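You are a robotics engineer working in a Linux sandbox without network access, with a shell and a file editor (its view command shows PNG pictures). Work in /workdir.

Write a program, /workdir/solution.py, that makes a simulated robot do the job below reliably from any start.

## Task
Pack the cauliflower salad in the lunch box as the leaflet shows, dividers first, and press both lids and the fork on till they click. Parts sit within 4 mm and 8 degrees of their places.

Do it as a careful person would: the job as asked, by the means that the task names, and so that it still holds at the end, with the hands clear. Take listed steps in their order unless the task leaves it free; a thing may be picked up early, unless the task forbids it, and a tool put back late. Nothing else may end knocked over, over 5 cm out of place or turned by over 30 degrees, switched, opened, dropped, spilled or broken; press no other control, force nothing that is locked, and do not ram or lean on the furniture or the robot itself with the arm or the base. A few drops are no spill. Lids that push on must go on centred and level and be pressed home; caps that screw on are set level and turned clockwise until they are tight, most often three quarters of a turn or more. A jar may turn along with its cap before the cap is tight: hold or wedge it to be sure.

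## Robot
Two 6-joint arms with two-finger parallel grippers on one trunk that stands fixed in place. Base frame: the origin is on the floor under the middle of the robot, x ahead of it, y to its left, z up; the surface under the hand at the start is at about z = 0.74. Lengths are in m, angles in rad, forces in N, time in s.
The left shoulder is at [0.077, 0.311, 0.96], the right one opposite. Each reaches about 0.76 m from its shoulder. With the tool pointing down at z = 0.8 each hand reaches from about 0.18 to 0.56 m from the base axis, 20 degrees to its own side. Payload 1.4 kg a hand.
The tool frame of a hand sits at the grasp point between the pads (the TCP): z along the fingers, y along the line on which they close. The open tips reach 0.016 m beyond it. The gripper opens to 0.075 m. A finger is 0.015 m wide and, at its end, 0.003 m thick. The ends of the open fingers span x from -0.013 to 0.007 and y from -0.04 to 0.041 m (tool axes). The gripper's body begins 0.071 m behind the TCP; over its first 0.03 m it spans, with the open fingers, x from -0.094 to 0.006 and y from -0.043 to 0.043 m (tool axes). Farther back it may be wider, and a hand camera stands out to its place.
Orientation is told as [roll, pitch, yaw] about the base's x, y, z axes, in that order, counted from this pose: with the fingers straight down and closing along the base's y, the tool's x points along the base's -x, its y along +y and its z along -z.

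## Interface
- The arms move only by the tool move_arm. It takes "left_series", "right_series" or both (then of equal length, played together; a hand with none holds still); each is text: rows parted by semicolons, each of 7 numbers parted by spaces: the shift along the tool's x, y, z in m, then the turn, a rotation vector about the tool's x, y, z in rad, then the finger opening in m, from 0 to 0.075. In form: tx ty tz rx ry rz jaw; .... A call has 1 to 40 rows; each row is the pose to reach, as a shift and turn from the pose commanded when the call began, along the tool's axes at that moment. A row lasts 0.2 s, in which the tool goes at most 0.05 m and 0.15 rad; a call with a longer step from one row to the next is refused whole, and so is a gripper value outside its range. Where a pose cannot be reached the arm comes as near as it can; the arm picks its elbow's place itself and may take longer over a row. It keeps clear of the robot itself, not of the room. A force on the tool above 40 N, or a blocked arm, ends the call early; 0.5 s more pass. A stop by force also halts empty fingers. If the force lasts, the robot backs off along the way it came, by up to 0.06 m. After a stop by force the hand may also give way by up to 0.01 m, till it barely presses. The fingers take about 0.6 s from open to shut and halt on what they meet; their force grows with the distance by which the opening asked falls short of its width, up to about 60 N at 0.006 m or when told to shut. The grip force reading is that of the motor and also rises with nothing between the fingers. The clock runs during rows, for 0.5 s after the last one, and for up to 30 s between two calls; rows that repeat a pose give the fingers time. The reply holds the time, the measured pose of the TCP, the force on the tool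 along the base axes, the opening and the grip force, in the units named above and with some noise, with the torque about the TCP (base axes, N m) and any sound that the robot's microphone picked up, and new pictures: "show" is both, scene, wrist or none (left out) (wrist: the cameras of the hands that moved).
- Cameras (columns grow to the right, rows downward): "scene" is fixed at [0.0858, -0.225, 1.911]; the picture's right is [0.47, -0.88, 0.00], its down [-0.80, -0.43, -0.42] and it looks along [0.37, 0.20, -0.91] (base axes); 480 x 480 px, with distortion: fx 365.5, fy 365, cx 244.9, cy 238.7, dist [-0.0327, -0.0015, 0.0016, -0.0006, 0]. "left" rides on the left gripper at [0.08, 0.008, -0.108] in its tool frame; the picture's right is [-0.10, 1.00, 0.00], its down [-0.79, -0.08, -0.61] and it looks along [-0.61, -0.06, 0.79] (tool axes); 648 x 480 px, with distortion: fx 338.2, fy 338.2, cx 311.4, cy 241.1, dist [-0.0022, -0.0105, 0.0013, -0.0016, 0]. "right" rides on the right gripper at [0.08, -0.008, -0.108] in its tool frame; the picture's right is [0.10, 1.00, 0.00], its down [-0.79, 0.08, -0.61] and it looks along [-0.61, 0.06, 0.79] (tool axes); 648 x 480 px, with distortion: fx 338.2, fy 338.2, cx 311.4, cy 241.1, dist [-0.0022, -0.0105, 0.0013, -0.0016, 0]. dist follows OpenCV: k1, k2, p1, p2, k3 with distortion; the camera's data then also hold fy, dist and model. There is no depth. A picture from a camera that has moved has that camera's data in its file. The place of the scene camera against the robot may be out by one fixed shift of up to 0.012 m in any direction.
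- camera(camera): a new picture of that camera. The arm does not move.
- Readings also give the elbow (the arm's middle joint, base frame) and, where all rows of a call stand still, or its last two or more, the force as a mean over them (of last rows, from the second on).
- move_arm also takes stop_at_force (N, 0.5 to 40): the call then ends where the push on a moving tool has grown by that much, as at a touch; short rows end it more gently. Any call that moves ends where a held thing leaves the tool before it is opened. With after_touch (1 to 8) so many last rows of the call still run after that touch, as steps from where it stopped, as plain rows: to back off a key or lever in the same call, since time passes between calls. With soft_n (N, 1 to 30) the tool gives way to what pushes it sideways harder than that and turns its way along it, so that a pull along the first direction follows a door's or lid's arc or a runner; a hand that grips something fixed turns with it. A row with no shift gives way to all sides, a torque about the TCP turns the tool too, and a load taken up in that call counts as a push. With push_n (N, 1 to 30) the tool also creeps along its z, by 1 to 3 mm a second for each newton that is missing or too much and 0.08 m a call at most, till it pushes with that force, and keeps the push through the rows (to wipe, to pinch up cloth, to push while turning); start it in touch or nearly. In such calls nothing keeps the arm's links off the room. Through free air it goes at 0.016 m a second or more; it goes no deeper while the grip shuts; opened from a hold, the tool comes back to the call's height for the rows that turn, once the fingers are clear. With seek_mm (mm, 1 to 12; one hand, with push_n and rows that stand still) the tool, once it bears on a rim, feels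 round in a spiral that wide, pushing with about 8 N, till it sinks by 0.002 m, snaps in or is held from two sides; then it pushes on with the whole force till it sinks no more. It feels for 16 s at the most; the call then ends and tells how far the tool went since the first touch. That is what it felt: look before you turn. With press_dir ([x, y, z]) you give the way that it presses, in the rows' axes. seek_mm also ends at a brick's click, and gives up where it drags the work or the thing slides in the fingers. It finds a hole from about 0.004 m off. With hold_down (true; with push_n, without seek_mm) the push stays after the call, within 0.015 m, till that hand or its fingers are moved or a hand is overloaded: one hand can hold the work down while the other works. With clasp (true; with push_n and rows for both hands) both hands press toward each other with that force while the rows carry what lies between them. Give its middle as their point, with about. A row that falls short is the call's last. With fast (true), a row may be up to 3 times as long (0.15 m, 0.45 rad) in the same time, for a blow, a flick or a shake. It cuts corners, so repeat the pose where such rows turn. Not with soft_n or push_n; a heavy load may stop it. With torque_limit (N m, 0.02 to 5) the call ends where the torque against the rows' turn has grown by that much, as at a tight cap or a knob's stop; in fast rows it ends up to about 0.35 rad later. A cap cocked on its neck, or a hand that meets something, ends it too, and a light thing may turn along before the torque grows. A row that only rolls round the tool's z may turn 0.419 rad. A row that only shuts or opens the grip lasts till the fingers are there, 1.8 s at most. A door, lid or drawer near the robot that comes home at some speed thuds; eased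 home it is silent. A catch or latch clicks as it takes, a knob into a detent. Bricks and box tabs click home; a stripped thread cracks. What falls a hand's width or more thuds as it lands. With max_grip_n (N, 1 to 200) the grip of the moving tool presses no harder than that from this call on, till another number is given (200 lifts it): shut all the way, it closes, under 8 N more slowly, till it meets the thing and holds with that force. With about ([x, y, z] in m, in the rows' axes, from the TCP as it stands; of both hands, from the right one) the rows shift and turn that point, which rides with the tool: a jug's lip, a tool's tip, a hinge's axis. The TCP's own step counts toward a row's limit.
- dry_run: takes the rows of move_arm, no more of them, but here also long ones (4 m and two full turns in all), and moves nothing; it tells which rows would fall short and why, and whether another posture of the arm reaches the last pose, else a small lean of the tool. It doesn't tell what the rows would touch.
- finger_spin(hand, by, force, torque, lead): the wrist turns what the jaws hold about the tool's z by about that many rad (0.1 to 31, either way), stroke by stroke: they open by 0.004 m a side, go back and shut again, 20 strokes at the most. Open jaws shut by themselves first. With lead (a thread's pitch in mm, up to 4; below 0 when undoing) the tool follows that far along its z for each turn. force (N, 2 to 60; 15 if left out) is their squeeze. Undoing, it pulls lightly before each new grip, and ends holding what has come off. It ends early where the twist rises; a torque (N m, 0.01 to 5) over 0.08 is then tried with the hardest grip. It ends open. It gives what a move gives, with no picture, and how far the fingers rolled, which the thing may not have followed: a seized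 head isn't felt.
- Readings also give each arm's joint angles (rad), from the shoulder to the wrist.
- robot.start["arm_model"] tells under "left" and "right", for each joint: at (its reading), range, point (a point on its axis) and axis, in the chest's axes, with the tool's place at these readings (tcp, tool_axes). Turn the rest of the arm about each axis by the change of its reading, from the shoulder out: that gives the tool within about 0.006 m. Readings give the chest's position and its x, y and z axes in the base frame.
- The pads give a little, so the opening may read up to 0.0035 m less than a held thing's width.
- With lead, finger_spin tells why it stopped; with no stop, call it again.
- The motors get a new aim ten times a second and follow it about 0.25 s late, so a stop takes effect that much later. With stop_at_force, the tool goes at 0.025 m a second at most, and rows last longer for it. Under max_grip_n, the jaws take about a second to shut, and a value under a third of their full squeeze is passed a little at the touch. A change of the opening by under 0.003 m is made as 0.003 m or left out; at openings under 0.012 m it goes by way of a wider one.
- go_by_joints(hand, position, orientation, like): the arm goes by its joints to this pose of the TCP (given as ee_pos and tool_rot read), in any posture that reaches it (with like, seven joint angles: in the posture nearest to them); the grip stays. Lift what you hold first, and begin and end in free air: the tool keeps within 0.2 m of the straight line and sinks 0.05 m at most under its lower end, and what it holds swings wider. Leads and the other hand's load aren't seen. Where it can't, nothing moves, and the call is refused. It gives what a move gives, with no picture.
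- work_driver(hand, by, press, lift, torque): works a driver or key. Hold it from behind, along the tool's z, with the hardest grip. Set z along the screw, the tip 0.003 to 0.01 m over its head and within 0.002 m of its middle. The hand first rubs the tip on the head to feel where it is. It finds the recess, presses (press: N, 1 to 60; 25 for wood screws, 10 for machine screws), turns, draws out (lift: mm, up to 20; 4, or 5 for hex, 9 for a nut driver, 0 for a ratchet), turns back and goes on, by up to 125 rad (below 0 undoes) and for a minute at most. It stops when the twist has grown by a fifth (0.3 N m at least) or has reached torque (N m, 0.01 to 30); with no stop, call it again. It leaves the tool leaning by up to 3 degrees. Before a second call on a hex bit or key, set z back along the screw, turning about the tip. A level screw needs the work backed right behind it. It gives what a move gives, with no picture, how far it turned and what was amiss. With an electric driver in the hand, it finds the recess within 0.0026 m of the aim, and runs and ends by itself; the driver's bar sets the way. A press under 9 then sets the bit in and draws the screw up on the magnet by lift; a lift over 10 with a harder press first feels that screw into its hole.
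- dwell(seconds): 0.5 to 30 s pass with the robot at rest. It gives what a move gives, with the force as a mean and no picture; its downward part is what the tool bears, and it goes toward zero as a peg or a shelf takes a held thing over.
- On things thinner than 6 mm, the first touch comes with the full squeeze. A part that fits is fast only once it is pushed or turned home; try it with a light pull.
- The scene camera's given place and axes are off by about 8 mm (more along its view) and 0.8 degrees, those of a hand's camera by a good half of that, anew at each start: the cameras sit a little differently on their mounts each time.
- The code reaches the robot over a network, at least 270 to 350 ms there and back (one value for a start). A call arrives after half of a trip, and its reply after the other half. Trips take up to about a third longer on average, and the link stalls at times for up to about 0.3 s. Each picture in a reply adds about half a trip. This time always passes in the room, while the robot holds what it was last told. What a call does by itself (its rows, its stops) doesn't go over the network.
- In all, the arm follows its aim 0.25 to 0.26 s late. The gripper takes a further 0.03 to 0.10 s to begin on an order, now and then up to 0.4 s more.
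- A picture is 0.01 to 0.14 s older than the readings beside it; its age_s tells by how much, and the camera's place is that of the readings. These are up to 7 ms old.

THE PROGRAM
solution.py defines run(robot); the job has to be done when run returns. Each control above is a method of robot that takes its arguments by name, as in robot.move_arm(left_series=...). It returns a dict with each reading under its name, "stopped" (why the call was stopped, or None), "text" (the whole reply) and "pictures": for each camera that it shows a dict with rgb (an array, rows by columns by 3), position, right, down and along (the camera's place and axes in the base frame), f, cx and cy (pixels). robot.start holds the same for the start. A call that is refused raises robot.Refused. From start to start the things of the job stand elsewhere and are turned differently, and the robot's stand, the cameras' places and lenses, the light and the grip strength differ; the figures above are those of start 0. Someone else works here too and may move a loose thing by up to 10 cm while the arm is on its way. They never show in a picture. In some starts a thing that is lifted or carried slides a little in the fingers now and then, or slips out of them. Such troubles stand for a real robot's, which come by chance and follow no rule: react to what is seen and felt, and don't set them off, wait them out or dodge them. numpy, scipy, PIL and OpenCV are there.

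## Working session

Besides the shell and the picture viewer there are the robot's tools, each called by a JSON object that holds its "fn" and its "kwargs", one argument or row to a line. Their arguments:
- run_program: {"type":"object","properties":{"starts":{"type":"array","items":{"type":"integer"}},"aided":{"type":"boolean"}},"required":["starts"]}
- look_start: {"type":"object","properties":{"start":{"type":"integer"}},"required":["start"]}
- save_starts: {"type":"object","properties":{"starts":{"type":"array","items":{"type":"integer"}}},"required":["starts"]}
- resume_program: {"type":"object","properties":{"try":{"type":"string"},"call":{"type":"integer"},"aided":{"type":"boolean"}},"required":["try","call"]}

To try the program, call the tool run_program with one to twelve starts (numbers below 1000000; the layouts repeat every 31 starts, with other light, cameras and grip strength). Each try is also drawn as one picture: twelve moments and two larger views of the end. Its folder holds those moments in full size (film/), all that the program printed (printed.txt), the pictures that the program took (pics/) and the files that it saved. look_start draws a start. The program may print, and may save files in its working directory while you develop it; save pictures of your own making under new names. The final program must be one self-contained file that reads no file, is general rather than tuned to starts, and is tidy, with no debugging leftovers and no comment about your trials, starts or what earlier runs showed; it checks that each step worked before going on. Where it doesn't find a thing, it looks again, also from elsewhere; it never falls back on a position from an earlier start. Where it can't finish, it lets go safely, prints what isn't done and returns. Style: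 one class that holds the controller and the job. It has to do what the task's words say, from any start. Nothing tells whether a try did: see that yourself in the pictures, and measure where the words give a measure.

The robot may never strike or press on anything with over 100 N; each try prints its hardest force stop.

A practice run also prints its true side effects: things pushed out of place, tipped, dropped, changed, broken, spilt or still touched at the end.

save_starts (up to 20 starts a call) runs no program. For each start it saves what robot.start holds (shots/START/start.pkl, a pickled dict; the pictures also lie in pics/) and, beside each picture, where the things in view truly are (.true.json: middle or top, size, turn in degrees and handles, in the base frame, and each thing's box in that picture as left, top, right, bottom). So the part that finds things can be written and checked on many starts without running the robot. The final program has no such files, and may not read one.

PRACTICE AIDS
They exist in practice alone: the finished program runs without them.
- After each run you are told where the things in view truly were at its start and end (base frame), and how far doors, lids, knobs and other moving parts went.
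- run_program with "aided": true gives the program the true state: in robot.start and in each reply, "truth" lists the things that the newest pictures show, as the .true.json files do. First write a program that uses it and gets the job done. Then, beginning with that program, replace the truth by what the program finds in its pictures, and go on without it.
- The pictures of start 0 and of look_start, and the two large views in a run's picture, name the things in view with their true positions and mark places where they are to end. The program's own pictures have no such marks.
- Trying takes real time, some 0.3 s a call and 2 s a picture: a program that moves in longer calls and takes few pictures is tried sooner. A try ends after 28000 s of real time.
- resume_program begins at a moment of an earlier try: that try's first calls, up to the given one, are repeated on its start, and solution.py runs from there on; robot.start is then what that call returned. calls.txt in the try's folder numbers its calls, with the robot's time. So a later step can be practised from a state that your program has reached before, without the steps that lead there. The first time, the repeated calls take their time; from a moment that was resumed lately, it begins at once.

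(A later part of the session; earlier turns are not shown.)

```bash
cd /workdir && cat dev/src/a_base.py dev/src/c_things.py
```

```text
"""Packs the cauliflower salad into the lunch box as the leaflet shows.

The arms are soft and their readings are off, so the program first calibrates each arm and hand
camera on the lunch box. It then finds every part in the hand cameras' pictures, plans grips that
are clear of the surroundings, and checks each step by picture, by feel or by its click.

Lengths are in m and angles in rad. A pose is a 4 x 4 matrix; the origin of a thing is the middle
of its underside. The box's x axis points to its far wall, its y axis away from the cup rings.
"""
from types import SimpleNamespace as Record

import cv2
import numpy as np
from scipy.optimize import least_squares
from scipy.spatial.transform import Rotation

TABLE = 0.74
UP = np.array([0.0, 0.0, 1.0])
OPEN = 0.075
RELAY = 1.5         # the planner's cost of setting a thing down on its way
HOVER = 0.07        # from this far above a grip the hand takes its last look


# ---------------------------------------------------------------------------------- geometry

def frame(rot=np.eye(3), pos=(0.0, 0.0, 0.0)):
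    """Poses from rotations and positions, which may both be stacked."""
    shape = np.broadcast_shapes(np.shape(rot)[:-2], np.shape(pos)[:-1])
    pose = np.zeros(shape + (4, 4))
    pose[..., :3, :3], pose[..., :3, 3], pose[..., 3, 3] = rot, pos, 1.0
    return pose


def about(axis, angle):
    """Rotations about the x (0), y (1) or z (2) axis."""
    i, j = (axis + 1) % 3, (axis + 2) % 3
    rot = np.zeros(np.shape(angle) + (3, 3))
    rot[..., axis, axis] = 1.0
    rot[..., i, i] = rot[..., j, j] = np.cos(angle)
    rot[..., j, i], rot[..., i, j] = np.sin(angle), -np.sin(angle)
    return rot


def level(x, y, z, yaw=0.0):
    return frame(about(2, yaw), (x, y, z))


def shift(x=0.0, y=0.0, z=0.0):
    return frame(pos=(x, y, z))


def raised(pose, height):
    return shift(z=height) @ pose


def inverse(pose):
    return np.linalg.inv(pose)


def apply(pose, points):
    return points @ np.swapaxes(pose[..., :3, :3], -1, -2) + pose[..., None, :3, 3]


def moved(pose, step):
    """The pose shifted by step[:3] and turned about its own origin by the vector step[3:]."""
    return frame(Rotation.from_rotvec(step[3:]).as_matrix() @ pose[:3, :3], pose[:3, 3] + step[:3])


def offset(pose, origin):
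    """The step that takes origin to pose: the inverse of moved."""
    turn = Rotation.from_matrix(pose[..., :3, :3] @ np.swapaxes(origin[..., :3, :3], -1, -2))
    return np.concatenate([pose[..., :3, 3] - origin[..., :3, 3], turn.as_rotvec()], -1)


def length(vectors):
    return np.linalg.norm(vectors, axis=-1)


def unit(vectors):
    return vectors / (length(vectors)[..., None] + 1e-12)


def yaw_of(pose):
    return np.arctan2(pose[1, 0], pose[0, 0])


def tilt_of(pose):
    return np.arccos(np.clip(pose[2, 2], -1, 1))


def grid(*axes):
    """All combinations of the values, one to a row."""
    return np.stack(np.meshgrid(*axes, indexing="ij"), -1).reshape(-1, len(axes)).astype(float)


FINGERS_DOWN = np.diag([-1.0, 1.0, -1.0])


def attitude(heading, lean, roll=0.0):
    """Rotation of the tool; with a lean the fingers point forward along the heading."""
    return about(2, heading) @ about(1, -lean) @ about(0, roll) @ FINGERS_DOWN


def angles_of(tool):
    """Heading, lean and roll of a tool pose."""
    return Rotation.from_matrix(tool[:3, :3] @ FINGERS_DOWN).as_euler("ZYX") * (1, -1, 1)


def line(start, end, step=0.02, turn=0.08):
    """Tool poses from start (left out) to end. A change of heading alone keeps a load level."""
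    a, b = angles_of(start), angles_of(end)
    way = end[:3, 3] - start[:3, 3]
    count = int(1.25 * max(length(way) / step, length(b - a) / turn)) + 1
    speed = np.minimum(np.minimum(np.arange(count), np.arange(count)[::-1]) + 0.7, 1 + count / 6)
    share = np.cumsum(speed)[:, None] / speed.sum()
    return frame(attitude(*(a + share * (b - a)).T), start[:3, 3] + share * way)


def solid(pose, size, corner=0.0):
    """An obstacle on this pose: a block, or an upright cylinder if the corners have a radius."""
    half = np.array(size) / 2
    return Record(pose=pose @ shift(z=half[2]), half=half, corner=corner)


def carried(pose, blocks):
    """Solids that are given in the frame of a pose, in the base frame."""
    return [Record(pose=pose @ block.pose, half=block.half, corner=block.corner) for block in blocks]


def distance(points, block):
    """Signed distance of points from a solid."""
    gap = np.abs((points - block.pose[:3, 3]) @ block.pose[:3, :3]) - block.half
    x, y, z = gap[..., 0] + block.corner, gap[..., 1] + block.corner, gap[..., 2]
    side = np.hypot(np.maximum(x, 0), np.maximum(y, 0)) + np.minimum(np.maximum(x, y), 0) - block.corner
    return np.hypot(np.maximum(side, 0), np.maximum(z, 0)) + np.minimum(np.maximum(side, z), 0)


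def nearest(points, blocks, most):
    """The distance of points from the nearest of the solids, as far as it is less than most."""
    least = np.full(points.shape[:-1], float(most))
    low, high = points.reshape(-1, 3).min(0, initial=9), points.reshape(-1, 3).max(0, initial=-9)
    for block in blocks:
        middle, extent = block.pose[:3, 3], np.abs(block.pose[:3, :3]) @ block.half + most
        if (middle + extent > low).all() and (middle - extent < high).all():
            near = np.abs(points[..., 2] - middle[2]) < extent[2]
            near &= np.abs(points[..., 1] - middle[1]) < extent[1]
            near &= np.abs(points[..., 0] - middle[0]) < extent[0]
            least[near] = np.minimum(least[near], distance(points[near], block))
    return least


def blocked(eye, points, block):
    """Whether the solid lies on the line of sight to each point, and not merely right at the point."""
    start = (eye - block.pose[:3, 3]) @ block.pose[:3, :3]
    way = (points - eye) @ block.pose[:3, :3] + 1e-12
    a, b = (-block.half - start) / way, (block.half - 0.001 * UP - start) / way
    enter, leave = np.minimum(a, b).max(-1), np.maximum(a, b).min(-1)
    if block.corner:
        pace = length(way[:, :2])
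        closest = -(way[:, :2] @ start[:2]) / pace ** 2
        miss = length(start[:2] + closest[:, None] * way[:, :2])
        chord = np.sqrt(np.maximum(block.corner ** 2 - miss ** 2, 0)) / pace
        enter, leave = np.maximum(enter, closest - chord), np.minimum(leave, closest + chord)
    return (enter < leave) & (enter > 0) & (enter < 1 - 0.004 / length(way))


# ---------------------------------------------------------------------------------- the arm

SHOULDER = {"left": np.array([0.06, 0.3, 0.96]), "right": np.array([0.06, -0.3, 0.96])}
UPPER_ARM, FOREARM, WRIST = 0.264, np.array([0.245, 0.0, 0.06]), 0.074
TCP_IN_WRIST = np.array([0.1663, 0.0, -0.044])
TOOL_IN_WRIST = np.array([[0.0, 0.0, 1.0], [0.0, 1.0, 0.0], [-1.0, 0.0, 0.0]])
LINKS = ((2, (0, 0, 0)), (1, (0.02, 0, 0)), (1, (0, 0, UPPER_ARM)), (1, FOREARM), (2, (WRIST, 0, 0)), (0, (0, 0, 0)))
JOINT_LOW = np.array([-2.58, -1.535, -1.03, -1.535, -1.535, -2.059])
JOINT_HIGH = np.array([2.58, 2.059, 1.48, 1.535, 1.535, 2.059])
MIDDLE = np.array([0.0, 0.24, 0.2, 1.13, 0.0, 0.0])
BACKLASH = np.radians([0.155, 0.07, 0.0, 0.08, 0.13, 0.08])
# How far a joint's command must lead it before it moves down (first row) or up.
FRICTION_LAG = np.array([[-9, -35, -19, -21, -18, -15], [9, 25, 13, 21, 18, 15]]) / 1000
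JOINT_STIFFNESS = np.array([80.0, 80.0, 80.0, 10.0, 10.0, 10.0])


def chain(side, q):
    """Tool pose, points on the joints' axes and those axes, for (stacked) joint angles."""
    rot, pos, points, axes = np.eye(3), SHOULDER[side] + 0 * q[..., :3], [], []
    for joint, (axis, link) in enumerate(LINKS):
        pos = pos + rot @ np.array(link)
        rot = rot @ about(axis, q[..., joint])
        points.append(pos)
        axes.append(rot[..., axis])
    return frame(rot @ TOOL_IN_WRIST, pos + rot @ TCP_IN_WRIST), np.stack(points, -2), np.stack(axes, -2)


def forward(side, q):
    return chain(side, q)[0]


def jacobian(side, q, point=None):
    """Motion of a point that rides with the tool (the TCP if none is given) per joint."""
    tool, points, axes = chain(side, q)
    return np.vstack([np.cross(axes, (tool[:3, 3] if point is None else point) - points).T, axes.T])


def backward(side, tool):
    """Joint angles for (stacked) tool poses; NaN where the arm is too short."""
    rot = tool[..., :3, :3] @ TOOL_IN_WRIST.T
    wrist = tool[..., :3, 3] - rot @ TCP_IN_WRIST - SHOULDER[side]
    swing = np.arctan2(wrist[..., 1], wrist[..., 0])
    rot = about(2, -swing) @ rot
    pitch = np.arctan2(-rot[..., 2, 0], rot[..., 0, 0])
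    x = length(wrist[..., :2]) - 0.02 - WRIST * np.cos(pitch)
    z = wrist[..., 2] + WRIST * np.sin(pitch)
    fore = length(FOREARM)
    cosine = (x * x + z * z - UPPER_ARM ** 2 - fore ** 2) / (2 * UPPER_ARM * fore)
    bend = np.arccos(np.where(np.abs(cosine) < 1, cosine, np.nan))
    lift = np.arctan2(x, z) - np.arctan2(fore * np.sin(bend), UPPER_ARM + fore * np.cos(bend))
    elbow = bend - np.arctan2(FOREARM[0], FOREARM[2])
    return np.stack([swing, lift, elbow, pitch - lift - elbow, np.arcsin(np.clip(rot[..., 1, 0], -1, 1)),
                     np.arctan2(-rot[..., 1, 2], rot[..., 1, 1])], -1)


def read_joints(side, reply):
    """Joint angles from a reply, sharpened by the more finely told pose of the tool."""
    a, sign = reply[side + "_joint angles"], 1 if side == "right" else -1
    q = np.array([sign * a[0], a[1], a[3] - np.pi / 2, a[4], sign * (np.pi / 2 - a[5]), sign * a[6]])
    roll, pitch, yaw = reply[side + "_tool_rot"]
    told = frame(attitude(yaw, -pitch, roll), reply[side + "_ee_pos"])
    weight = np.repeat([10.0, 1.7], 3)
    rows = np.vstack([jacobian(side, q) * weight[:, None], np.eye(6)])
    return q + np.linalg.lstsq(rows, np.r_[offset(told, forward(side, q)) * weight, np.zeros(6)], rcond=None)[0]


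def joint_errors(errors, q):
    """True less read joint angles: zero offsets, and sag under the weight of the links."""
    fore = np.cos(q[..., 1] + q[..., 2] - 0.24)
    hand = np.cos(q[..., 1] + q[..., 2] + q[..., 3])
    load = np.zeros(np.shape(q))
    load[..., 3] = 1.35 * hand
    load[..., 2] = load[..., 3] + 5.1 * fore
    load[..., 1] = load[..., 2] + 8.2 * np.sin(q[..., 1])
    return errors[:6] + np.r_[0, errors[17:20], 0, 0] * load


def stand_error(side, errors):
    """The shift and tilt of the arm's foot, given that the TCP is read about right in a middle posture."""
    foot = shift(*SHOULDER[side])
    drift = forward(side, MIDDLE + joint_errors(errors, MIDDLE))[:3, 3] - forward(side, MIDDLE)[:3, 3]
    return moved(foot, np.r_[errors[6:9] - drift, errors[9:11], 0]) @ inverse(foot)


def true_tool(side, errors, q):
    return stand_error(side, errors) @ forward(side, q + joint_errors(errors, q))


def true_mount(mount, errors):
    return moved(mount, errors[11:17])


# Errors of an arm: 6 joint zeros, shift (3) and tilt (2) of its foot, camera mount (6), sag (3).
USUAL_ERRORS = np.r_[np.zeros(17), 0.0008, 0.0, 0.009]
ERROR_SPREAD = np.r_[0.015, 0.015, 0.015, 0.04, 0.04, 0.06, [0.003] * 3, [0.01] * 2, [0.006] * 3, [0.008] * 3, 0.001, 0.001, 0.004]
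FINGERTIP = np.array([0.0065, 0.0015, 0.015])       # the corner that the camera sees, from the pad


def wrist_motor(side, tools):
    """Points on the motor that stands out from the wrist, away from the robot, for (stacked) tool poses."""
    wrist = apply(tools, -TCP_IN_WRIST[None] @ TOOL_IN_WRIST)
    across = unit(np.cross(UP, wrist - SHOULDER[side]))
    axis = unit(np.cross(tools[..., None, :3, 2], across))
    along, around = grid([0.055, 0.091], np.arange(8) * np.pi / 4).T[..., None]
    return wrist + along * axis + 0.031 * (np.cos(around) * across + np.sin(around) * np.cross(axis, across))


def finger(jaw, z):
    """The four corners of a finger's cross-section at each z of the tool frame, in mm."""
    back = np.interp(-z, [-16, 7, 27, 37, 49], [-5, -26, -43, -58, -90])
    thick = np.interp(-z, [-16, 10, 19, 31, 50], [3, 7.5, 11, 16, 25])
    return np.stack([np.c_[x, 500 * jaw + y, z] for x in (0 * z + 7, back) for y in (0 * z, thick)], 1)


def hand_points(jaw):
    """Points on the edges of the fingers, and on the gripper, wrist and camera, in the tool frame."""
    edges = finger(jaw, np.r_[np.arange(16, -50, -3.5), -56]).reshape(-1, 3)
    around = np.linspace(0, 2 * np.pi, 10, endpoint=False)
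    rest = [grid([-94, 6], np.linspace(-1, 1, 9) * max(43, 500 * jaw + 15), [-56, -86]),
            grid(np.linspace(-80, -8, 6), [-43, 43], [-56, -86]),
            (80, 0, -108) + grid([-22, 0, 22], [-26, 0, 26], [-1, 25]) @ about(1, -0.66) * (1, 1, -1)]
    rest += [np.c_[-44 + r * np.cos(around), r * np.sin(around), 0 * around + h]
             for r, h in ((30, -125), (42, -170), (48, -240))]
    return np.vstack([edges, edges * (1, -1, 1)] + rest) / 1000



# ---------------------------------------------------------------------------------- the things

def ring(radius, z, x=0.0, y=0.0):
    around = np.linspace(0, 2 * np.pi, 40, endpoint=False)
    return np.c_[x + radius * np.cos(around), y + radius * np.sin(around), z + 0 * around]


def rounded(size, corner, z, inset=0.0):
    """A level rectangle with rounded corners."""
    arcs = ring(corner - inset, z)
    arcs[:, :2] += np.sign(arcs[:, :2] + 1e-9) * (np.array(size[:2]) / 2 - corner)
    return arcs


def lathe(*profile):
    """Corners of a round body from pairs of radius and height in mm."""
    return np.vstack([ring(radius / 1000, z / 1000) for radius, z in profile])


def prism(*layers):
    """Corners of a body that is mirrored in y, from lists of x, half width and z in mm."""
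    return np.vstack([grid(xs, [-half, half], zs) for xs, half, zs in layers]) / 1000


def cylinder(diameter, height, foot=0.0):
    return solid(shift(z=foot), (diameter, diameter, height), diameter / 2)


def face(name, height, x, y=None):
    """The patch of colour by which a thing is first found: a disc, or a strip if it has two sizes."""
    return Record(colour=name, height=height, size=(x, y or x), corner=0.0 if y else x / 2)


BOX_SIZE = (0.162, 0.236, 0.05)
BOX_WALL = 0.003
BOX_FLOOR = 0.004
BOX_SHELL = part(np.vstack([rounded(BOX_SIZE, 0.0074, z, inset) for z, inset in
                            ((0.001, 0.0025), (0.003, 0.001), (0.048, 0), (0.0493, 0.0005), (0.05, 0.0018))]),
                 "teal", 0.005, above=0.006)
BOX_WALLS = [solid(shift(x=s * (BOX_SIZE[0] - BOX_WALL) / 2), (BOX_WALL, *BOX_SIZE[1:])) for s in (1, -1)] + \
            [solid(shift(y=s * (BOX_SIZE[1] - BOX_WALL) / 2), (BOX_SIZE[0], BOX_WALL, BOX_SIZE[2])) for s in (1, -1)]
FAR_RING, NEAR_RING = (0.0386, -0.0811), (-0.0391, -0.0811)
BOX_RINGS = [part(np.vstack([ring(0.0244, z, *middle) for z in (0.005, 0.0117)]), "not teal", 0.005, above=0.011, behind=BOX_WALLS)
             for middle in (FAR_RING, NEAR_RING)]
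BOX_SOCKETS = [solid(shift(*middle), (0.0488, 0.0488, 0.0117), 0.0244) for middle in (FAR_RING, NEAR_RING)]
SLOTS = (0.0115, -0.046)
BOX_RIBS = [solid(shift(x, y), (0.006, 0.009, 0.044)) for x in (0.075, -0.075) for y in SLOTS]
PLATE = prism(([-77.5, 77.5], 1.5, [2, 42]), ([-75.5, 75.5], 0.9, [0, 44]))
PLATE_BODY = solid(np.eye(4), (0.155, 0.003, 0.044))
FILLED_SLOTS = [part(PLATE + (0, y, BOX_FLOOR), "white", 0.005, above=0.007, behind=BOX_WALLS + BOX_RIBS) for y in SLOTS]

# The workstation, from the middle of its cutting board.
BOARD = solid(np.eye(4), (0.232, 0.232, 0.008))
BOARD_TOP = part(prism(([-116, 116], 116, [7.5])), "white", 0.005)
BOARD_FACE = face("white", 0.008, 0.21, 0.21)
TABLE_LOW, TABLE_HIGH = np.array([-0.256, -0.9]), np.array([0.142, 0.224])
LEAFLET = solid(frame(about(1, 0.17), (0.054, -0.338, 0)) @ shift(x=0.05), (0.1, 0.428, 0.305))
WALL = solid(shift(0.199, 0, -0.1), (0.1, 3.0, 1.5))
ROBOT_BODY = [solid(shift(0.045, 0, 0.77), (0.26, 0.86, 0.092)), solid(shift(0.01, 0, 0.86), (0.2, 0.76, 1.0))]

PAD = np.array([-0.0015, 0.0, 0.008])       # where the fingers bear on a thing, in the tool frame
LEANS = np.arange(-0.39, 0.92, 0.13)
ROUND = np.arange(24) * np.pi / 12


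def holds(height, headings=(0.0,), leans=LEANS, rolls=(0.0,), offsets=(0.0,)):
    """Ways to grip a thing, as poses of the tool in the thing's frame, and their cost. Fingers that
    come from the side aim a little short and low."""
    along, heading, lean, roll = grid(offsets, headings, leans, rolls).T
    rot = attitude(heading, lean, roll)
    aim = np.c_[along - 0.004 * ramp(lean, 0.65, 0.9), 0 * along, height - 0.009 * ramp(lean, 1.15, 1.55)]
    return Record(poses=frame(rot, aim - rot @ PAD), cost=np.abs(roll) + 20 * np.abs(along - offsets[0]))


def slack(radius, rolls=(0.0,), pitches=(0.0,), drops=(0.0,)):
    """Poses from which a flat-bottomed thing comes down on its place when it is let go, and their cost."""
    roll, pitch, drop = grid(rolls, pitches, drops).T
    edge = frame(pos=radius * unit(np.c_[pitch, -roll, 0 * roll]))
    tilt = frame(about(1, pitch) @ about(0, roll))
    return Record(poses=frame(pos=np.outer(drop, UP)) @ edge @ tilt @ inverse(edge),
                  cost=4 * np.hypot(roll, pitch) + 90 * drop)


def sway(height, rolls):
    """Poses into which slanted fingers tip a thing as they shut on it, and their cost."""
    return Record(poses=shift(z=height) @ frame(about(0, np.array(rolls))) @ shift(z=-height), cost=4 * np.abs(rolls))


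NO_SLACK = slack(0)


def kind(name, parts, bodies, places, **more):
    """What the program knows of one kind of thing.

    places: x, y, z and yaw in the box's frame. face: its first sign in the pictures. inside: points
    and the colour that they show. width, squeeze, holds: how it is gripped. turns: the yaws at which
    it looks the same. slack, table_slack, sway: how it may be let go in the box or on the table, and
    taken in the box. tipped: tilt and height of its middle when it has fallen over. rest: how far
    above its place it is let go. entry: how far above that it has to be lined up. press: the opening
    and the point at which it is pressed. screens: the solids that hide what is behind it.
    held_parts: what shows of it in the fingers.
    """
    outer = np.vstack([piece.corners for piece in parts])
    edges = outer[::3] if len(outer) > 60 else np.vstack([np.linspace(a, b, 6) for a in outer[::2] for b in outer[1::3]])
    usual = dict(turns=ROUND, slack=NO_SLACK, table_slack=NO_SLACK, sway=NO_SLACK, tipped=None, rest=0.0, entry=0.012,
                 press=None, screens=bodies, held_parts=parts)
    return Record(name=name, parts=parts, bodies=bodies, places=[level(*place) for place in places], edges=edges,
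                  height=outer[:, 2].max(), **{**usual, **more})


FORK_HANDLE, FORK_HEAD = solid(shift(x=-0.0205), (0.1, 0.014, 0.012)), solid(shift(x=0.051), (0.04, 0.022, 0.003))
LID_CLIP = solid(shift(z=0.012), (0.025, 0.06, 0.017))
LID_FRAME = [solid(shift(x=s * 0.082), (0.014, 0.252, 0.012)) for s in (1, -1)] + \
            [solid(shift(y=s * 0.119), (0.178, 0.014, 0.012)) for s in (1, -1)]
RACK = solid(shift(z=-0.005), (0.09, 0.05, 0.018))

DIVIDER = kind(
    "divider",
    [part(PLATE, "white", 0.004, above=0.016, weight=0.4)],
    [PLATE_BODY], [(0, y, BOX_FLOOR) for y in SLOTS],
    held_parts=[part(PLATE, "white", 0.004, weight=0.4)] +
               [part(prism(([x], 0.8, [z])), "white", 0.0008, behind=[PLATE_BODY]) for x, z in grid((-77.5, 77.5), (2, 42))],
    face=face("white", 0.042, 0.14, 0.004), inside=[spot(prism((range(-70, 71, 10), 0, [25, 35])), "white")],
    width=0.003, squeeze=60, holds=holds(0.032, offsets=(-0.014, -0.028, -0.042)), turns=(0, np.pi), entry=0.05)
FLORET = kind(
    "floret",
    [part(lathe((14.5, 11), (17.8, 15), (20, 20), (18.7, 25), (11, 30.5), (3, 33.3)), "cream", weight=0.15, rough=0.001)],
    [cylinder(0.04, 0.028)], [(x, y, BOX_FLOOR) for x in (0.051, -0.051, 0) for y in (0.08925, 0.03925)],
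    face=face("cream", 0.024, 0.028),
    inside=[spot(lathe((6, 24), (12, 22)), "cream"),
            spot(lathe((7, 2), (8, 6)), "stalk", -0.4, 0.6, behind=[cylinder(0.038, 0.011, foot=0.015)])],
    width=0.04, squeeze=5, holds=holds(0.022, rolls=(0, -0.1, 0.1, -0.2, 0.2, -0.45, 0.45)),
    slack=slack(0.01, drops=(0, 0.005)), rest=0.0015, tipped=(1.13, 0.0195))
CUCUMBER = kind(
    "cucumber chunk",
    [part(lathe((20.3, 24)), "pale green", weight=0.25), part(lathe((20.3, 0.5), (20.3, 24)), "cucumber", 0.004, weight=0.15)],
    [cylinder(0.041, 0.024)], [(x, -0.0172, BOX_FLOOR) for x in (0.051, -0.051, 0)],
    face=face("cucumber", 0.024, 0.028),
    inside=[spot(lathe((14, 24)), "pale green", 0.05, 0.3),
            spot(lathe((20, 8), (20, 16)), "dark green", 0.05, 0.3, behind=[cylinder(0.036, 0.024)])],
    width=0.041, squeeze=6, holds=holds(0.022, leans=np.arange(-0.39, 1.6, 0.065)),
    slack=slack(0.02, rolls=(0, -0.1, 0.1, -0.19, 0.19), drops=(0, 0.006, 0.012, 0.018)),
    table_slack=slack(0.02, pitches=(0, 0.2, 0.4, 0.6, 0.8)), sway=sway(0.022, (0, -0.1, 0.1, -0.19, 0.19)),
    rest=0.0015, tipped=(np.pi / 2, 0.0205))
CORN_CUP = kind(
    "corn cup",
    [part(lathe((19.4, 0.5), (26.8, 37.5), (26.3, 38.5)), "yellow", weight=0.25)],
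    [cylinder(0.053, 0.038)], [(*NEAR_RING, BOX_FLOOR)],
    face=face("yellow", 0.034, 0.04), inside=[spot(lathe((8, 34), (18, 34)), "yellow")],
    width=0.053, squeeze=6, holds=holds(0.037))
POT = kind(
    "dressing pot",
    [part(lathe((20, 0.5), (22.4, 20), (22.4, 36.5)), "pot", above=0.012, weight=0.25)],
    [cylinder(0.045, 0.037)], [(*FAR_RING, BOX_FLOOR)],
    face=face("pale green", 0.035, 0.028), inside=[spot(lathe((12, 35)), "pale green", 0.05, 0.3), spot(lathe((22, 25)), "pot")],
    width=0.045, squeeze=6, holds=holds(0.033))
POT_LID = kind(
    "dressing pot lid",
    [part(lathe((25.8, 0.3), (25.8, 11), (24.8, 12)), "green", weight=0.3)],
    [cylinder(0.052, 0.012)], [(*FAR_RING, 0.032)],
    face=face("green", 0.012, 0.04), inside=[spot(lathe((8, 12), (20, 12)), "green")],
    width=0.052, squeeze=8, holds=holds(0.0135), entry=0.013, press=(0.0, (0, 0, 0.012)))
BOX_LID = kind(
    "lunch box lid",
    [part(prism(([-85, 85], 122, [0.3, 11.5])), "teal", 0.005, weight=0.5),
     part(prism(([-12.5, 12.5], 30, [13, 26.5]), ([-11, 11], 30, [29])), "teal", weight=0.3)],
    [solid(np.eye(4), (0.17, 0.244, 0.012)), LID_CLIP], [(0, 0, 0.041)], screens=LID_FRAME + [LID_CLIP],
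    face=face("teal", 0.022, 0.018, 0.05), inside=[spot(grid([-0.008, 0, 0.008], [-0.02, 0, 0.02], [0.025]), "teal")],
    width=0.06, squeeze=30, holds=holds(0.026), turns=(0, np.pi), rest=0.001, entry=0.012, press=(OPEN, (0, 0, 0.012)))
FORK = kind(
    "fork",
    [part(prism(([-70.5, 29.5], 7, [0, 11.7])), "orange", weight=0.3, behind=[FORK_HEAD]),
     part(prism(([29.5], 7, [0, 2.5]), ([41], 11.5, [0, 2.5]), ([70.5], 10.5, [0, 2])), "orange", weight=0.3, behind=[FORK_HANDLE])],
    [FORK_HANDLE, FORK_HEAD], [(0, -0.0057, 0.065, -np.pi / 2)],
    face=face("orange", 0.006, 0.13, 0.01), inside=[spot(prism((range(-65, 30, 6), 2, [8])), "orange")],
    width=0.014, squeeze=20, holds=holds(0.0135, headings=(0, np.pi), offsets=(-0.055,)), turns=(0,),
    rest=0.001, entry=0.01, press=(0.0, (-0.006, 0, 0.012)))

SHUT_BOX = [Record(**{**vars(piece), "corners": apply(BOX_LID.places[0], piece.corners)}) for piece in BOX_LID.parts]
STEPS = (DIVIDER, FLORET, CUCUMBER, CORN_CUP, POT, POT_LID, BOX_LID, FORK)


def middle_of(thing):
    return apply(thing.pose, UP[None] * thing.kind.height / 2)[0]
```

```bash
cd /workdir && cat dev/src/b_pics.py
```

```text
# ---------------------------------------------------------------------------------- pictures

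def lens(view, points):
    """Pixels of points that are given in the camera's own frame."""
    x, y = np.moveaxis(points[..., :2] / np.maximum(points[..., 2:], 1e-3), -1, 0)
    k1, k2, p1, p2, k3 = view.dist
    r = np.minimum(x * x + y * y, 2.5)
    gain = 1 + r * (k1 + r * (k2 + r * k3))
    bent = np.stack([x * gain + 2 * p1 * x * y + p2 * (r + 2 * x * x),
                     y * gain + 2 * p2 * x * y + p1 * (r + 2 * y * y)], -1)
    return bent * view.focal + view.centre


def project(view, points):
    return lens(view, (points - view.pose[:3, 3]) @ view.pose[:3, :3])


def rays(view, pixels):
    matrix = np.array([[view.focal[0], 0, view.centre[0]], [0, view.focal[1], view.centre[1]], [0, 0, 1]])
    flat = cv2.undistortPoints(np.array(pixels, float).reshape(-1, 1, 2), matrix, view.dist).reshape(-1, 2)
    return np.c_[flat, np.ones(len(flat))] @ view.pose[:3, :3].T


def on_height(view, pixels, z):
    """Where the pixels' lines of sight meet a level plane."""
    way = rays(view, pixels)
    return view.pose[:3, 3] + way * ((z - view.pose[2, 3]) / np.minimum(way[:, 2], -0.05))[:, None]


def in_view(view, point):
    """Whether the point is in the picture and not behind the gripper."""
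    ahead = unit(point - view.pose[:3, 3]) @ view.pose[:3, 2] > 0.5
    return ahead and sample(view.gripper, project(view, point[None]), outside=1.0).item() < 0.5


def sample(image, pixels, outside=None):
    pixels = np.clip(pixels, -1e4, 1e4).astype(np.float32).reshape((len(pixels), -1, 2))
    border = dict(borderMode=cv2.BORDER_REPLICATE) if outside is None else dict(borderValue=outside)
    return cv2.remap(image, pixels[..., 0], pixels[..., 1], cv2.INTER_LINEAR, **border)


def ramp(values, low, high):
    return np.clip((values - low) / (high - low), 0, 1).astype(np.float32)


def disc(radius):
    return cv2.getStructuringElement(cv2.MORPH_ELLIPSE, (2 * radius + 1, 2 * radius + 1))


def blobs(mask, least):
    """The pixels (column, row) of each connected patch of at least that area, the largest first."""
    count, labels, stats, _ = cv2.connectedComponentsWithStats(mask.astype(np.uint8))
    order = sorted(range(1, count), key=lambda i: -stats[i, cv2.CC_STAT_AREA])
    return [np.argwhere(labels == i)[:, ::-1] for i in order if stats[i, cv2.CC_STAT_AREA] >= least]


def band(values, a, b, c, d):
    return ramp(values, a, b) * ramp(values, d, c)


def colour(view, name):
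    """How well each pixel matches a named colour, from 0 to 1."""
    if name not in view.colours:
        r, g, b = np.moveaxis(cv2.GaussianBlur(view.image, (0, 0), 0.7) + 6, -1, 0)
        view.colours[name] = COLOURS[name](np.log(r / g), np.log(b / g), g).astype(np.float16)
    return view.colours[name].astype(np.float32)


# By the logarithms of red and of blue over green, and by brightness, in pictures that give the gripper this grey.
GRIPPER_GREY = 42.5
COLOURS = {
    "teal": lambda r, b, g: ramp(r - np.minimum(b + 0.1, 0), -0.13, -0.32),
    "not teal": lambda r, b, g: 1 - COLOURS["teal"](r, b, g),
    "white": lambda r, b, g: band(r, -0.45, -0.25, 0.08, 0.16) * ramp(b, -0.24, -0.14) * ramp(g, 55, 80),
    "cream": lambda r, b, g: band(r + 0.7 * b, -0.4, -0.22, -0.01, 0.03) * band(b, -0.26, -0.19, -0.05, -0.015)
                             * ramp(g, 50, 75),
    "pale green": lambda r, b, g: band(r, -0.33, -0.24, -0.03, 0.03) * band(b, -0.62, -0.52, -0.17, -0.09)
                                  * ramp(g, 65, 95),
    "stalk": lambda r, b, g: ramp(r + b, -0.11, -0.16) * band(b, -0.5, -0.4, -0.15, -0.11) * band(r, -0.3, -0.2, 0.12, 0.17),
    "dark green": lambda r, b, g: band(r - 0.3 * b, -0.42, -0.3, 0.3, 0.4) * ramp(r + b, -0.1, -0.22) * ramp(g, 85, 60),
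    "cucumber": lambda r, b, g: np.maximum(COLOURS["pale green"](r, b, g), COLOURS["dark green"](r, b, g)),
    "pot": lambda r, b, g: np.maximum(COLOURS["pale green"](r, b, g), COLOURS["white"](r, b, g)),
    "green": lambda r, b, g: ramp(r, 0.0, -0.2) * ramp(b, -0.45, -0.62) * ramp(g, 25, 40),
    "yellow": lambda r, b, g: band(r, -0.2, -0.05, 0.4, 0.48) * ramp(b, -0.45, -0.7),
    "orange": lambda r, b, g: ramp(r, 0.27, 0.4) * ramp(b + 3 * r, -0.1, 0.2),
}


def cleared(view):
    """The view with the contrast restored that the box's hazy lid takes away."""
    return Record(**{**vars(view), "image": np.clip(125 + 1.7 * (view.image - 125), 0, 255), "colours": {}})


def gripper_mask(view, mount, jaw):
    """Where the fingers and the gripper's body cover the picture."""
    cuts = finger(jaw, np.array([16.0, 3, -10, -19, -31, -50, -70]))
    pieces = [np.vstack(pair) * (1, side, 1) for pair in zip(cuts, cuts[1:]) for side in (1, -1)]
    pieces.append(np.vstack([grid([-94, 6], [-20, 20], [-62]), grid([-94, 6], [-42, 42], [-70, -86])]))
    mask = np.zeros(view.image.shape[:2], np.uint8)
    for corners in pieces:
        pixels = lens(view, apply(inverse(mount), corners / 1000))
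        cv2.fillConvexPoly(mask, cv2.convexHull(np.int32(np.rint(pixels))), 1)
    return mask


def grey_of(pixels):
    """The mean colour of the gripper's pixels, without glints and stray background."""
    light = pixels.sum(1)
    return pixels[light < 1.5 * np.median(light)].mean(0)


def fingertip_pixels(views):
    """The two fingertips: what stays dark while the background changes from picture to picture."""
    light = np.max([view.image.max(2) for view in views], 0).astype(np.float32)
    soft = cv2.GaussianBlur(light, (0, 0), 1)
    dark = soft < np.median(soft[440:, 250:400]) + 45
    pixels = blobs(cv2.morphologyEx(dark.astype(np.uint8), cv2.MORPH_OPEN, disc(2)), 1)[0]
    tips = []
    for half in (pixels[pixels[:, 0] < 310], pixels[pixels[:, 0] >= 310]):
        u, v = np.rint(half[half[:, 1] <= half[:, 1].min() + 1].mean(0)).astype(int)
        patch = cv2.resize(light[v - 9:v + 12, u - 12:u + 13], None, fx=8, fy=8, interpolation=cv2.INTER_CUBIC)
        rows, columns = np.nonzero(patch < (np.median(patch[:32]) + patch[120:].min()) / 2)
        top = np.sort(rows)[20]
        tips.append((np.array([columns[rows < top + 16].mean(), top]) + 0.5) / 8 - 0.5 + (u - 12, v - 9))
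    return np.array(tips)


def find_edges(view, name, pixels, normals, width):
    """The best edge along each outward normal: how far off it is, its merit, and whether the place
    is in view. An edge counts most where the named colour ends at it."""
    steps = np.arange(-width - 4, width + 4.01, 0.5)
    strip = pixels[:, None] + steps[:, None] * normals[:, None]
    hidden = cv2.dilate(sample(view.gripper, strip, outside=1.0), np.ones((1, 11), np.uint8)) > 0
    kernel = np.float32([[1, 1, 1, 1, 1, 0, -1, -1, -1, -1, -1]]) / 5
    across = sample(view.image, strip)
    change = cv2.filter2D(np.log(across + 25), -1, kernel)
    contrast = np.hypot(change.mean(2), 2.5 * np.ptp(change, axis=2))
    fall = cv2.filter2D(sample(colour(view, name), strip), -1, kernel)
    merit = ramp(contrast, 0.05, 0.2) * (0.4 + 0.6 * np.minimum(1.25 * fall, 1))
    merit[hidden] = merit[:, :8] = merit[:, -8:] = 0
    rank = merit * (1 - 0.3 * np.abs(steps) / steps[-1]) * (1 + 0.3 * np.sqrt(contrast))
    best, each = np.clip(rank.argmax(1), 8, len(steps) - 9), np.arange(len(pixels))
    across = across[each[:, None], best[:, None] + np.arange(-5, 6)]
    outer = across[:, -2:].mean(1, keepdims=True)
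    jump = across[:, :2].mean(1, keepdims=True) - outer
    cover = np.clip(((across - outer) * jump).sum(-1) / ((jump ** 2).sum(-1) + 1e-6), 0, 1)
    return steps[best] + (cover.sum(1) - 5.5) / 2, merit[each, best], ~hidden[:, len(steps) // 2]


def outline(view, corners, spacing):
    """Evenly spaced points on the outline of a convex body, with the outward normals in the picture."""
    eye = view.pose[:3, 3]
    shadow = (corners[:, :2] - eye[:2]) / np.maximum(eye[2] - corners[:, 2:], 0.005)
    hull = corners[cv2.convexHull(np.float32(shadow), returnPoints=False).ravel()]
    sides = np.roll(hull, -1, 0) - hull
    run = np.r_[0, np.cumsum(length(sides))]
    along = np.arange(spacing / 2, run[-1], spacing)
    index = np.searchsorted(run, along) - 1
    points = hull[index] + unit(sides[index]) * (along - run[index])[:, None]
    tangent = unit(project(view, points + 1e-4 * unit(sides[index])) - project(view, points))
    return points, np.c_[-tangent[:, 1], tangent[:, 0]]


def part(corners, name, spacing=0.002, above=-1.0, weight=1.0, behind=(), rough=0.0):
    """A convex piece of a thing, its colour and how rough its outline is. That counts from a height
    on, and where it is not behind the solids that stand for other pieces."""
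    return Record(corners=corners, colour=name, spacing=spacing, above=above, weight=weight, behind=behind, rough=rough)


def edge_marks(view, pose, piece, width, screens):
    """Points of a part's outline with the edges that the picture shows near them."""
    points, normals = outline(view, apply(pose, piece.corners), piece.spacing)
    own, pixels, eye = apply(inverse(pose), points), project(view, points), view.pose[:3, 3]
    scale = max(width / 6, 0.5, piece.rough * view.focal[0] / length(pose[:3, 3] - eye))
    gaps, merit, shown = find_edges(view, piece.colour, pixels, normals, max(width, int(3 * scale)))
    wanted = own[:, 2] > piece.above
    free = wanted & ((points - eye) @ view.pose[:3, 2] > 0.03)
    for block in list(screens) + carried(pose, piece.behind):
        free &= ~blocked(eye, points, block)
    good = free & (merit > 0.25)
    return Record(view=view, own=own[good], normals=normals[good], edges=(pixels + gaps[:, None] * normals)[good],
                  merit=merit[good], weight=piece.weight, scale=np.full(good.sum(), scale),
                  wanted=wanted.sum(), visible=(free & (shown | good)).sum())


def fit(views, guess, parts, spread, widths, screens=(), axes=np.eye(3)):
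    """Moves a pose till the outlines of its parts lie on the edges in the pictures.

    spread is the uncertainty of the guess along and about the axes, widths are the search widths in
    pixels, and screens are solids that may hide the thing. Also tells how much of the outline was
    in view, as a part (seen) and in points (visible), and the share of that which was matched.
    """
    root = np.kron(np.eye(2), axes) / spread
    pose, prior = guess, root @ root.T
    for width in widths:
        marks = [edge_marks(view, pose, piece, width, screens) for view in views for piece in parts]
        visible = sum(mark.visible for mark in marks)
        seen = visible / max(sum(mark.wanted for mark in marks), 1)
        if sum(len(mark.own) for mark in marks) < 6:
            return Record(pose=guess, information=prior, share=0.0, seen=seen, visible=visible)
        merit = np.concatenate([mark.merit for mark in marks])
        trust = np.concatenate([mark.merit * mark.weight for mark in marks]) ** 2
        scale, firm = np.concatenate([mark.scale for mark in marks]), prior * (10 if width > 10 else 1)
        for _ in range(4):
            misses, rows = [], []
            for mark in marks:
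                points = apply(pose, mark.own)
                along = (project(mark.view, points + np.eye(4, 3)[:, None] * 1e-5) - mark.edges) * mark.normals
                slope = (along[:3] - along[3]).sum(-1).T / 1e-5
                misses.append(along[3].sum(-1))
                rows.append(np.c_[slope, np.cross(points - pose[:3, 3], slope)])
            misses, rows = np.concatenate(misses), np.vstack(rows)
            weights = trust / (scale ** 2 + misses ** 2)
            information = rows.T @ (rows * weights[:, None]) + firm
            pose = moved(pose, -np.linalg.solve(information, rows.T @ (weights * misses) + firm @ offset(pose, guess)))
    share = merit[np.abs(misses) < 2.5 * scale].sum() / visible
    return Record(pose=pose, information=information, share=share, seen=seen, visible=visible)


def spot(points, name, poor=0.1, good=0.5, behind=()):
    """Points within a thing, the colour that they show, and what share of it is poor or good."""
    return Record(points=points, colour=name, poor=poor, good=good, behind=behind)


def filling(views, pose, area, screens):
    """How well the pictures show the colour of a spot, from 0 to 1."""
    points = apply(pose, area.points)
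    count = len(points) / 8
    total = count * (0.25 * area.poor + 0.75 * area.good)
    for view in views:
        pixels = project(view, points)
        free = sample(view.gripper, pixels, outside=1.0).ravel() < 0.5
        for block in list(screens) + carried(pose, area.behind):
            free &= ~blocked(view.pose[:3, 3], points, block)
        total, count = total + sample(colour(view, area.colour), pixels).ravel()[free].sum(), count + free.sum()
    return float(ramp(total / count, area.poor, area.good))


def evidence(views, name, xs, ys, height):
    """A map of a level plane: how well the views agree that each cell has this colour."""
    cells, total, weights = grid(xs, ys, [TABLE + height]), 0, 0
    for view in views:
        way = cells - view.pose[:3, 3]
        pixels = project(view, cells).reshape(len(xs), len(ys), 2)
        weight = ((unit(way) @ view.pose[:3, 2] > 0.5) / np.maximum(length(way), 0.25) ** 3).reshape(pixels.shape[:2])
        weight *= 1 - sample(view.gripper, pixels, outside=1.0)
        total, weights = total + weight * sample(colour(view, name), pixels), weights + weight
    return np.float32(total / (weights + 2))


def patches(views, face, low, high, count):
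    """The poses, within these bounds, at which a coloured face stands out most from its surround."""
    cell = 0.002
    rim = int(max(face.size) / 2 / cell) + 12
    steps = np.arange(-rim, rim + 1) * cell
    xs, ys = (np.arange(a + steps[0], b + steps[-1], cell) for a, b in zip(low, high))
    seen = evidence(views, face.colour, xs, ys, face.height)
    xs, ys, scores = xs[rim:-rim], ys[rim:-rim], []
    yaws = np.arange(0, np.pi, 0.05) if face.size[0] != face.size[1] else [0.0]
    for yaw in yaws:
        shape = solid(level(0, 0, -0.5, yaw), (*face.size, 1), face.corner)
        gap = distance(grid(steps, steps, [0]), shape).reshape(len(steps), -1)
        inside, around = gap < 0, (gap > 0.012) & (gap < 0.022)
        kernel = np.float32(inside / inside.sum() - 0.8 * around / around.sum())
        scores.append(cv2.filter2D(seen, -1, kernel)[rim:-rim, rim:-rim])
    score, turn, poses = np.max(scores, 0), np.argmax(scores, 0), []
    while len(poses) < count and score.max() > 0.2:
        i, j = np.unravel_index(score.argmax(), score.shape)
        poses.append(level(xs[i], ys[j], TABLE, yaws[turn[i, j]]))
        shape = solid(raised(poses[-1], -0.5), (*face.size, 1), face.corner)
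        score[distance(grid(xs, ys, [TABLE]), shape).reshape(score.shape) < 0.016] = 0
    return poses
```

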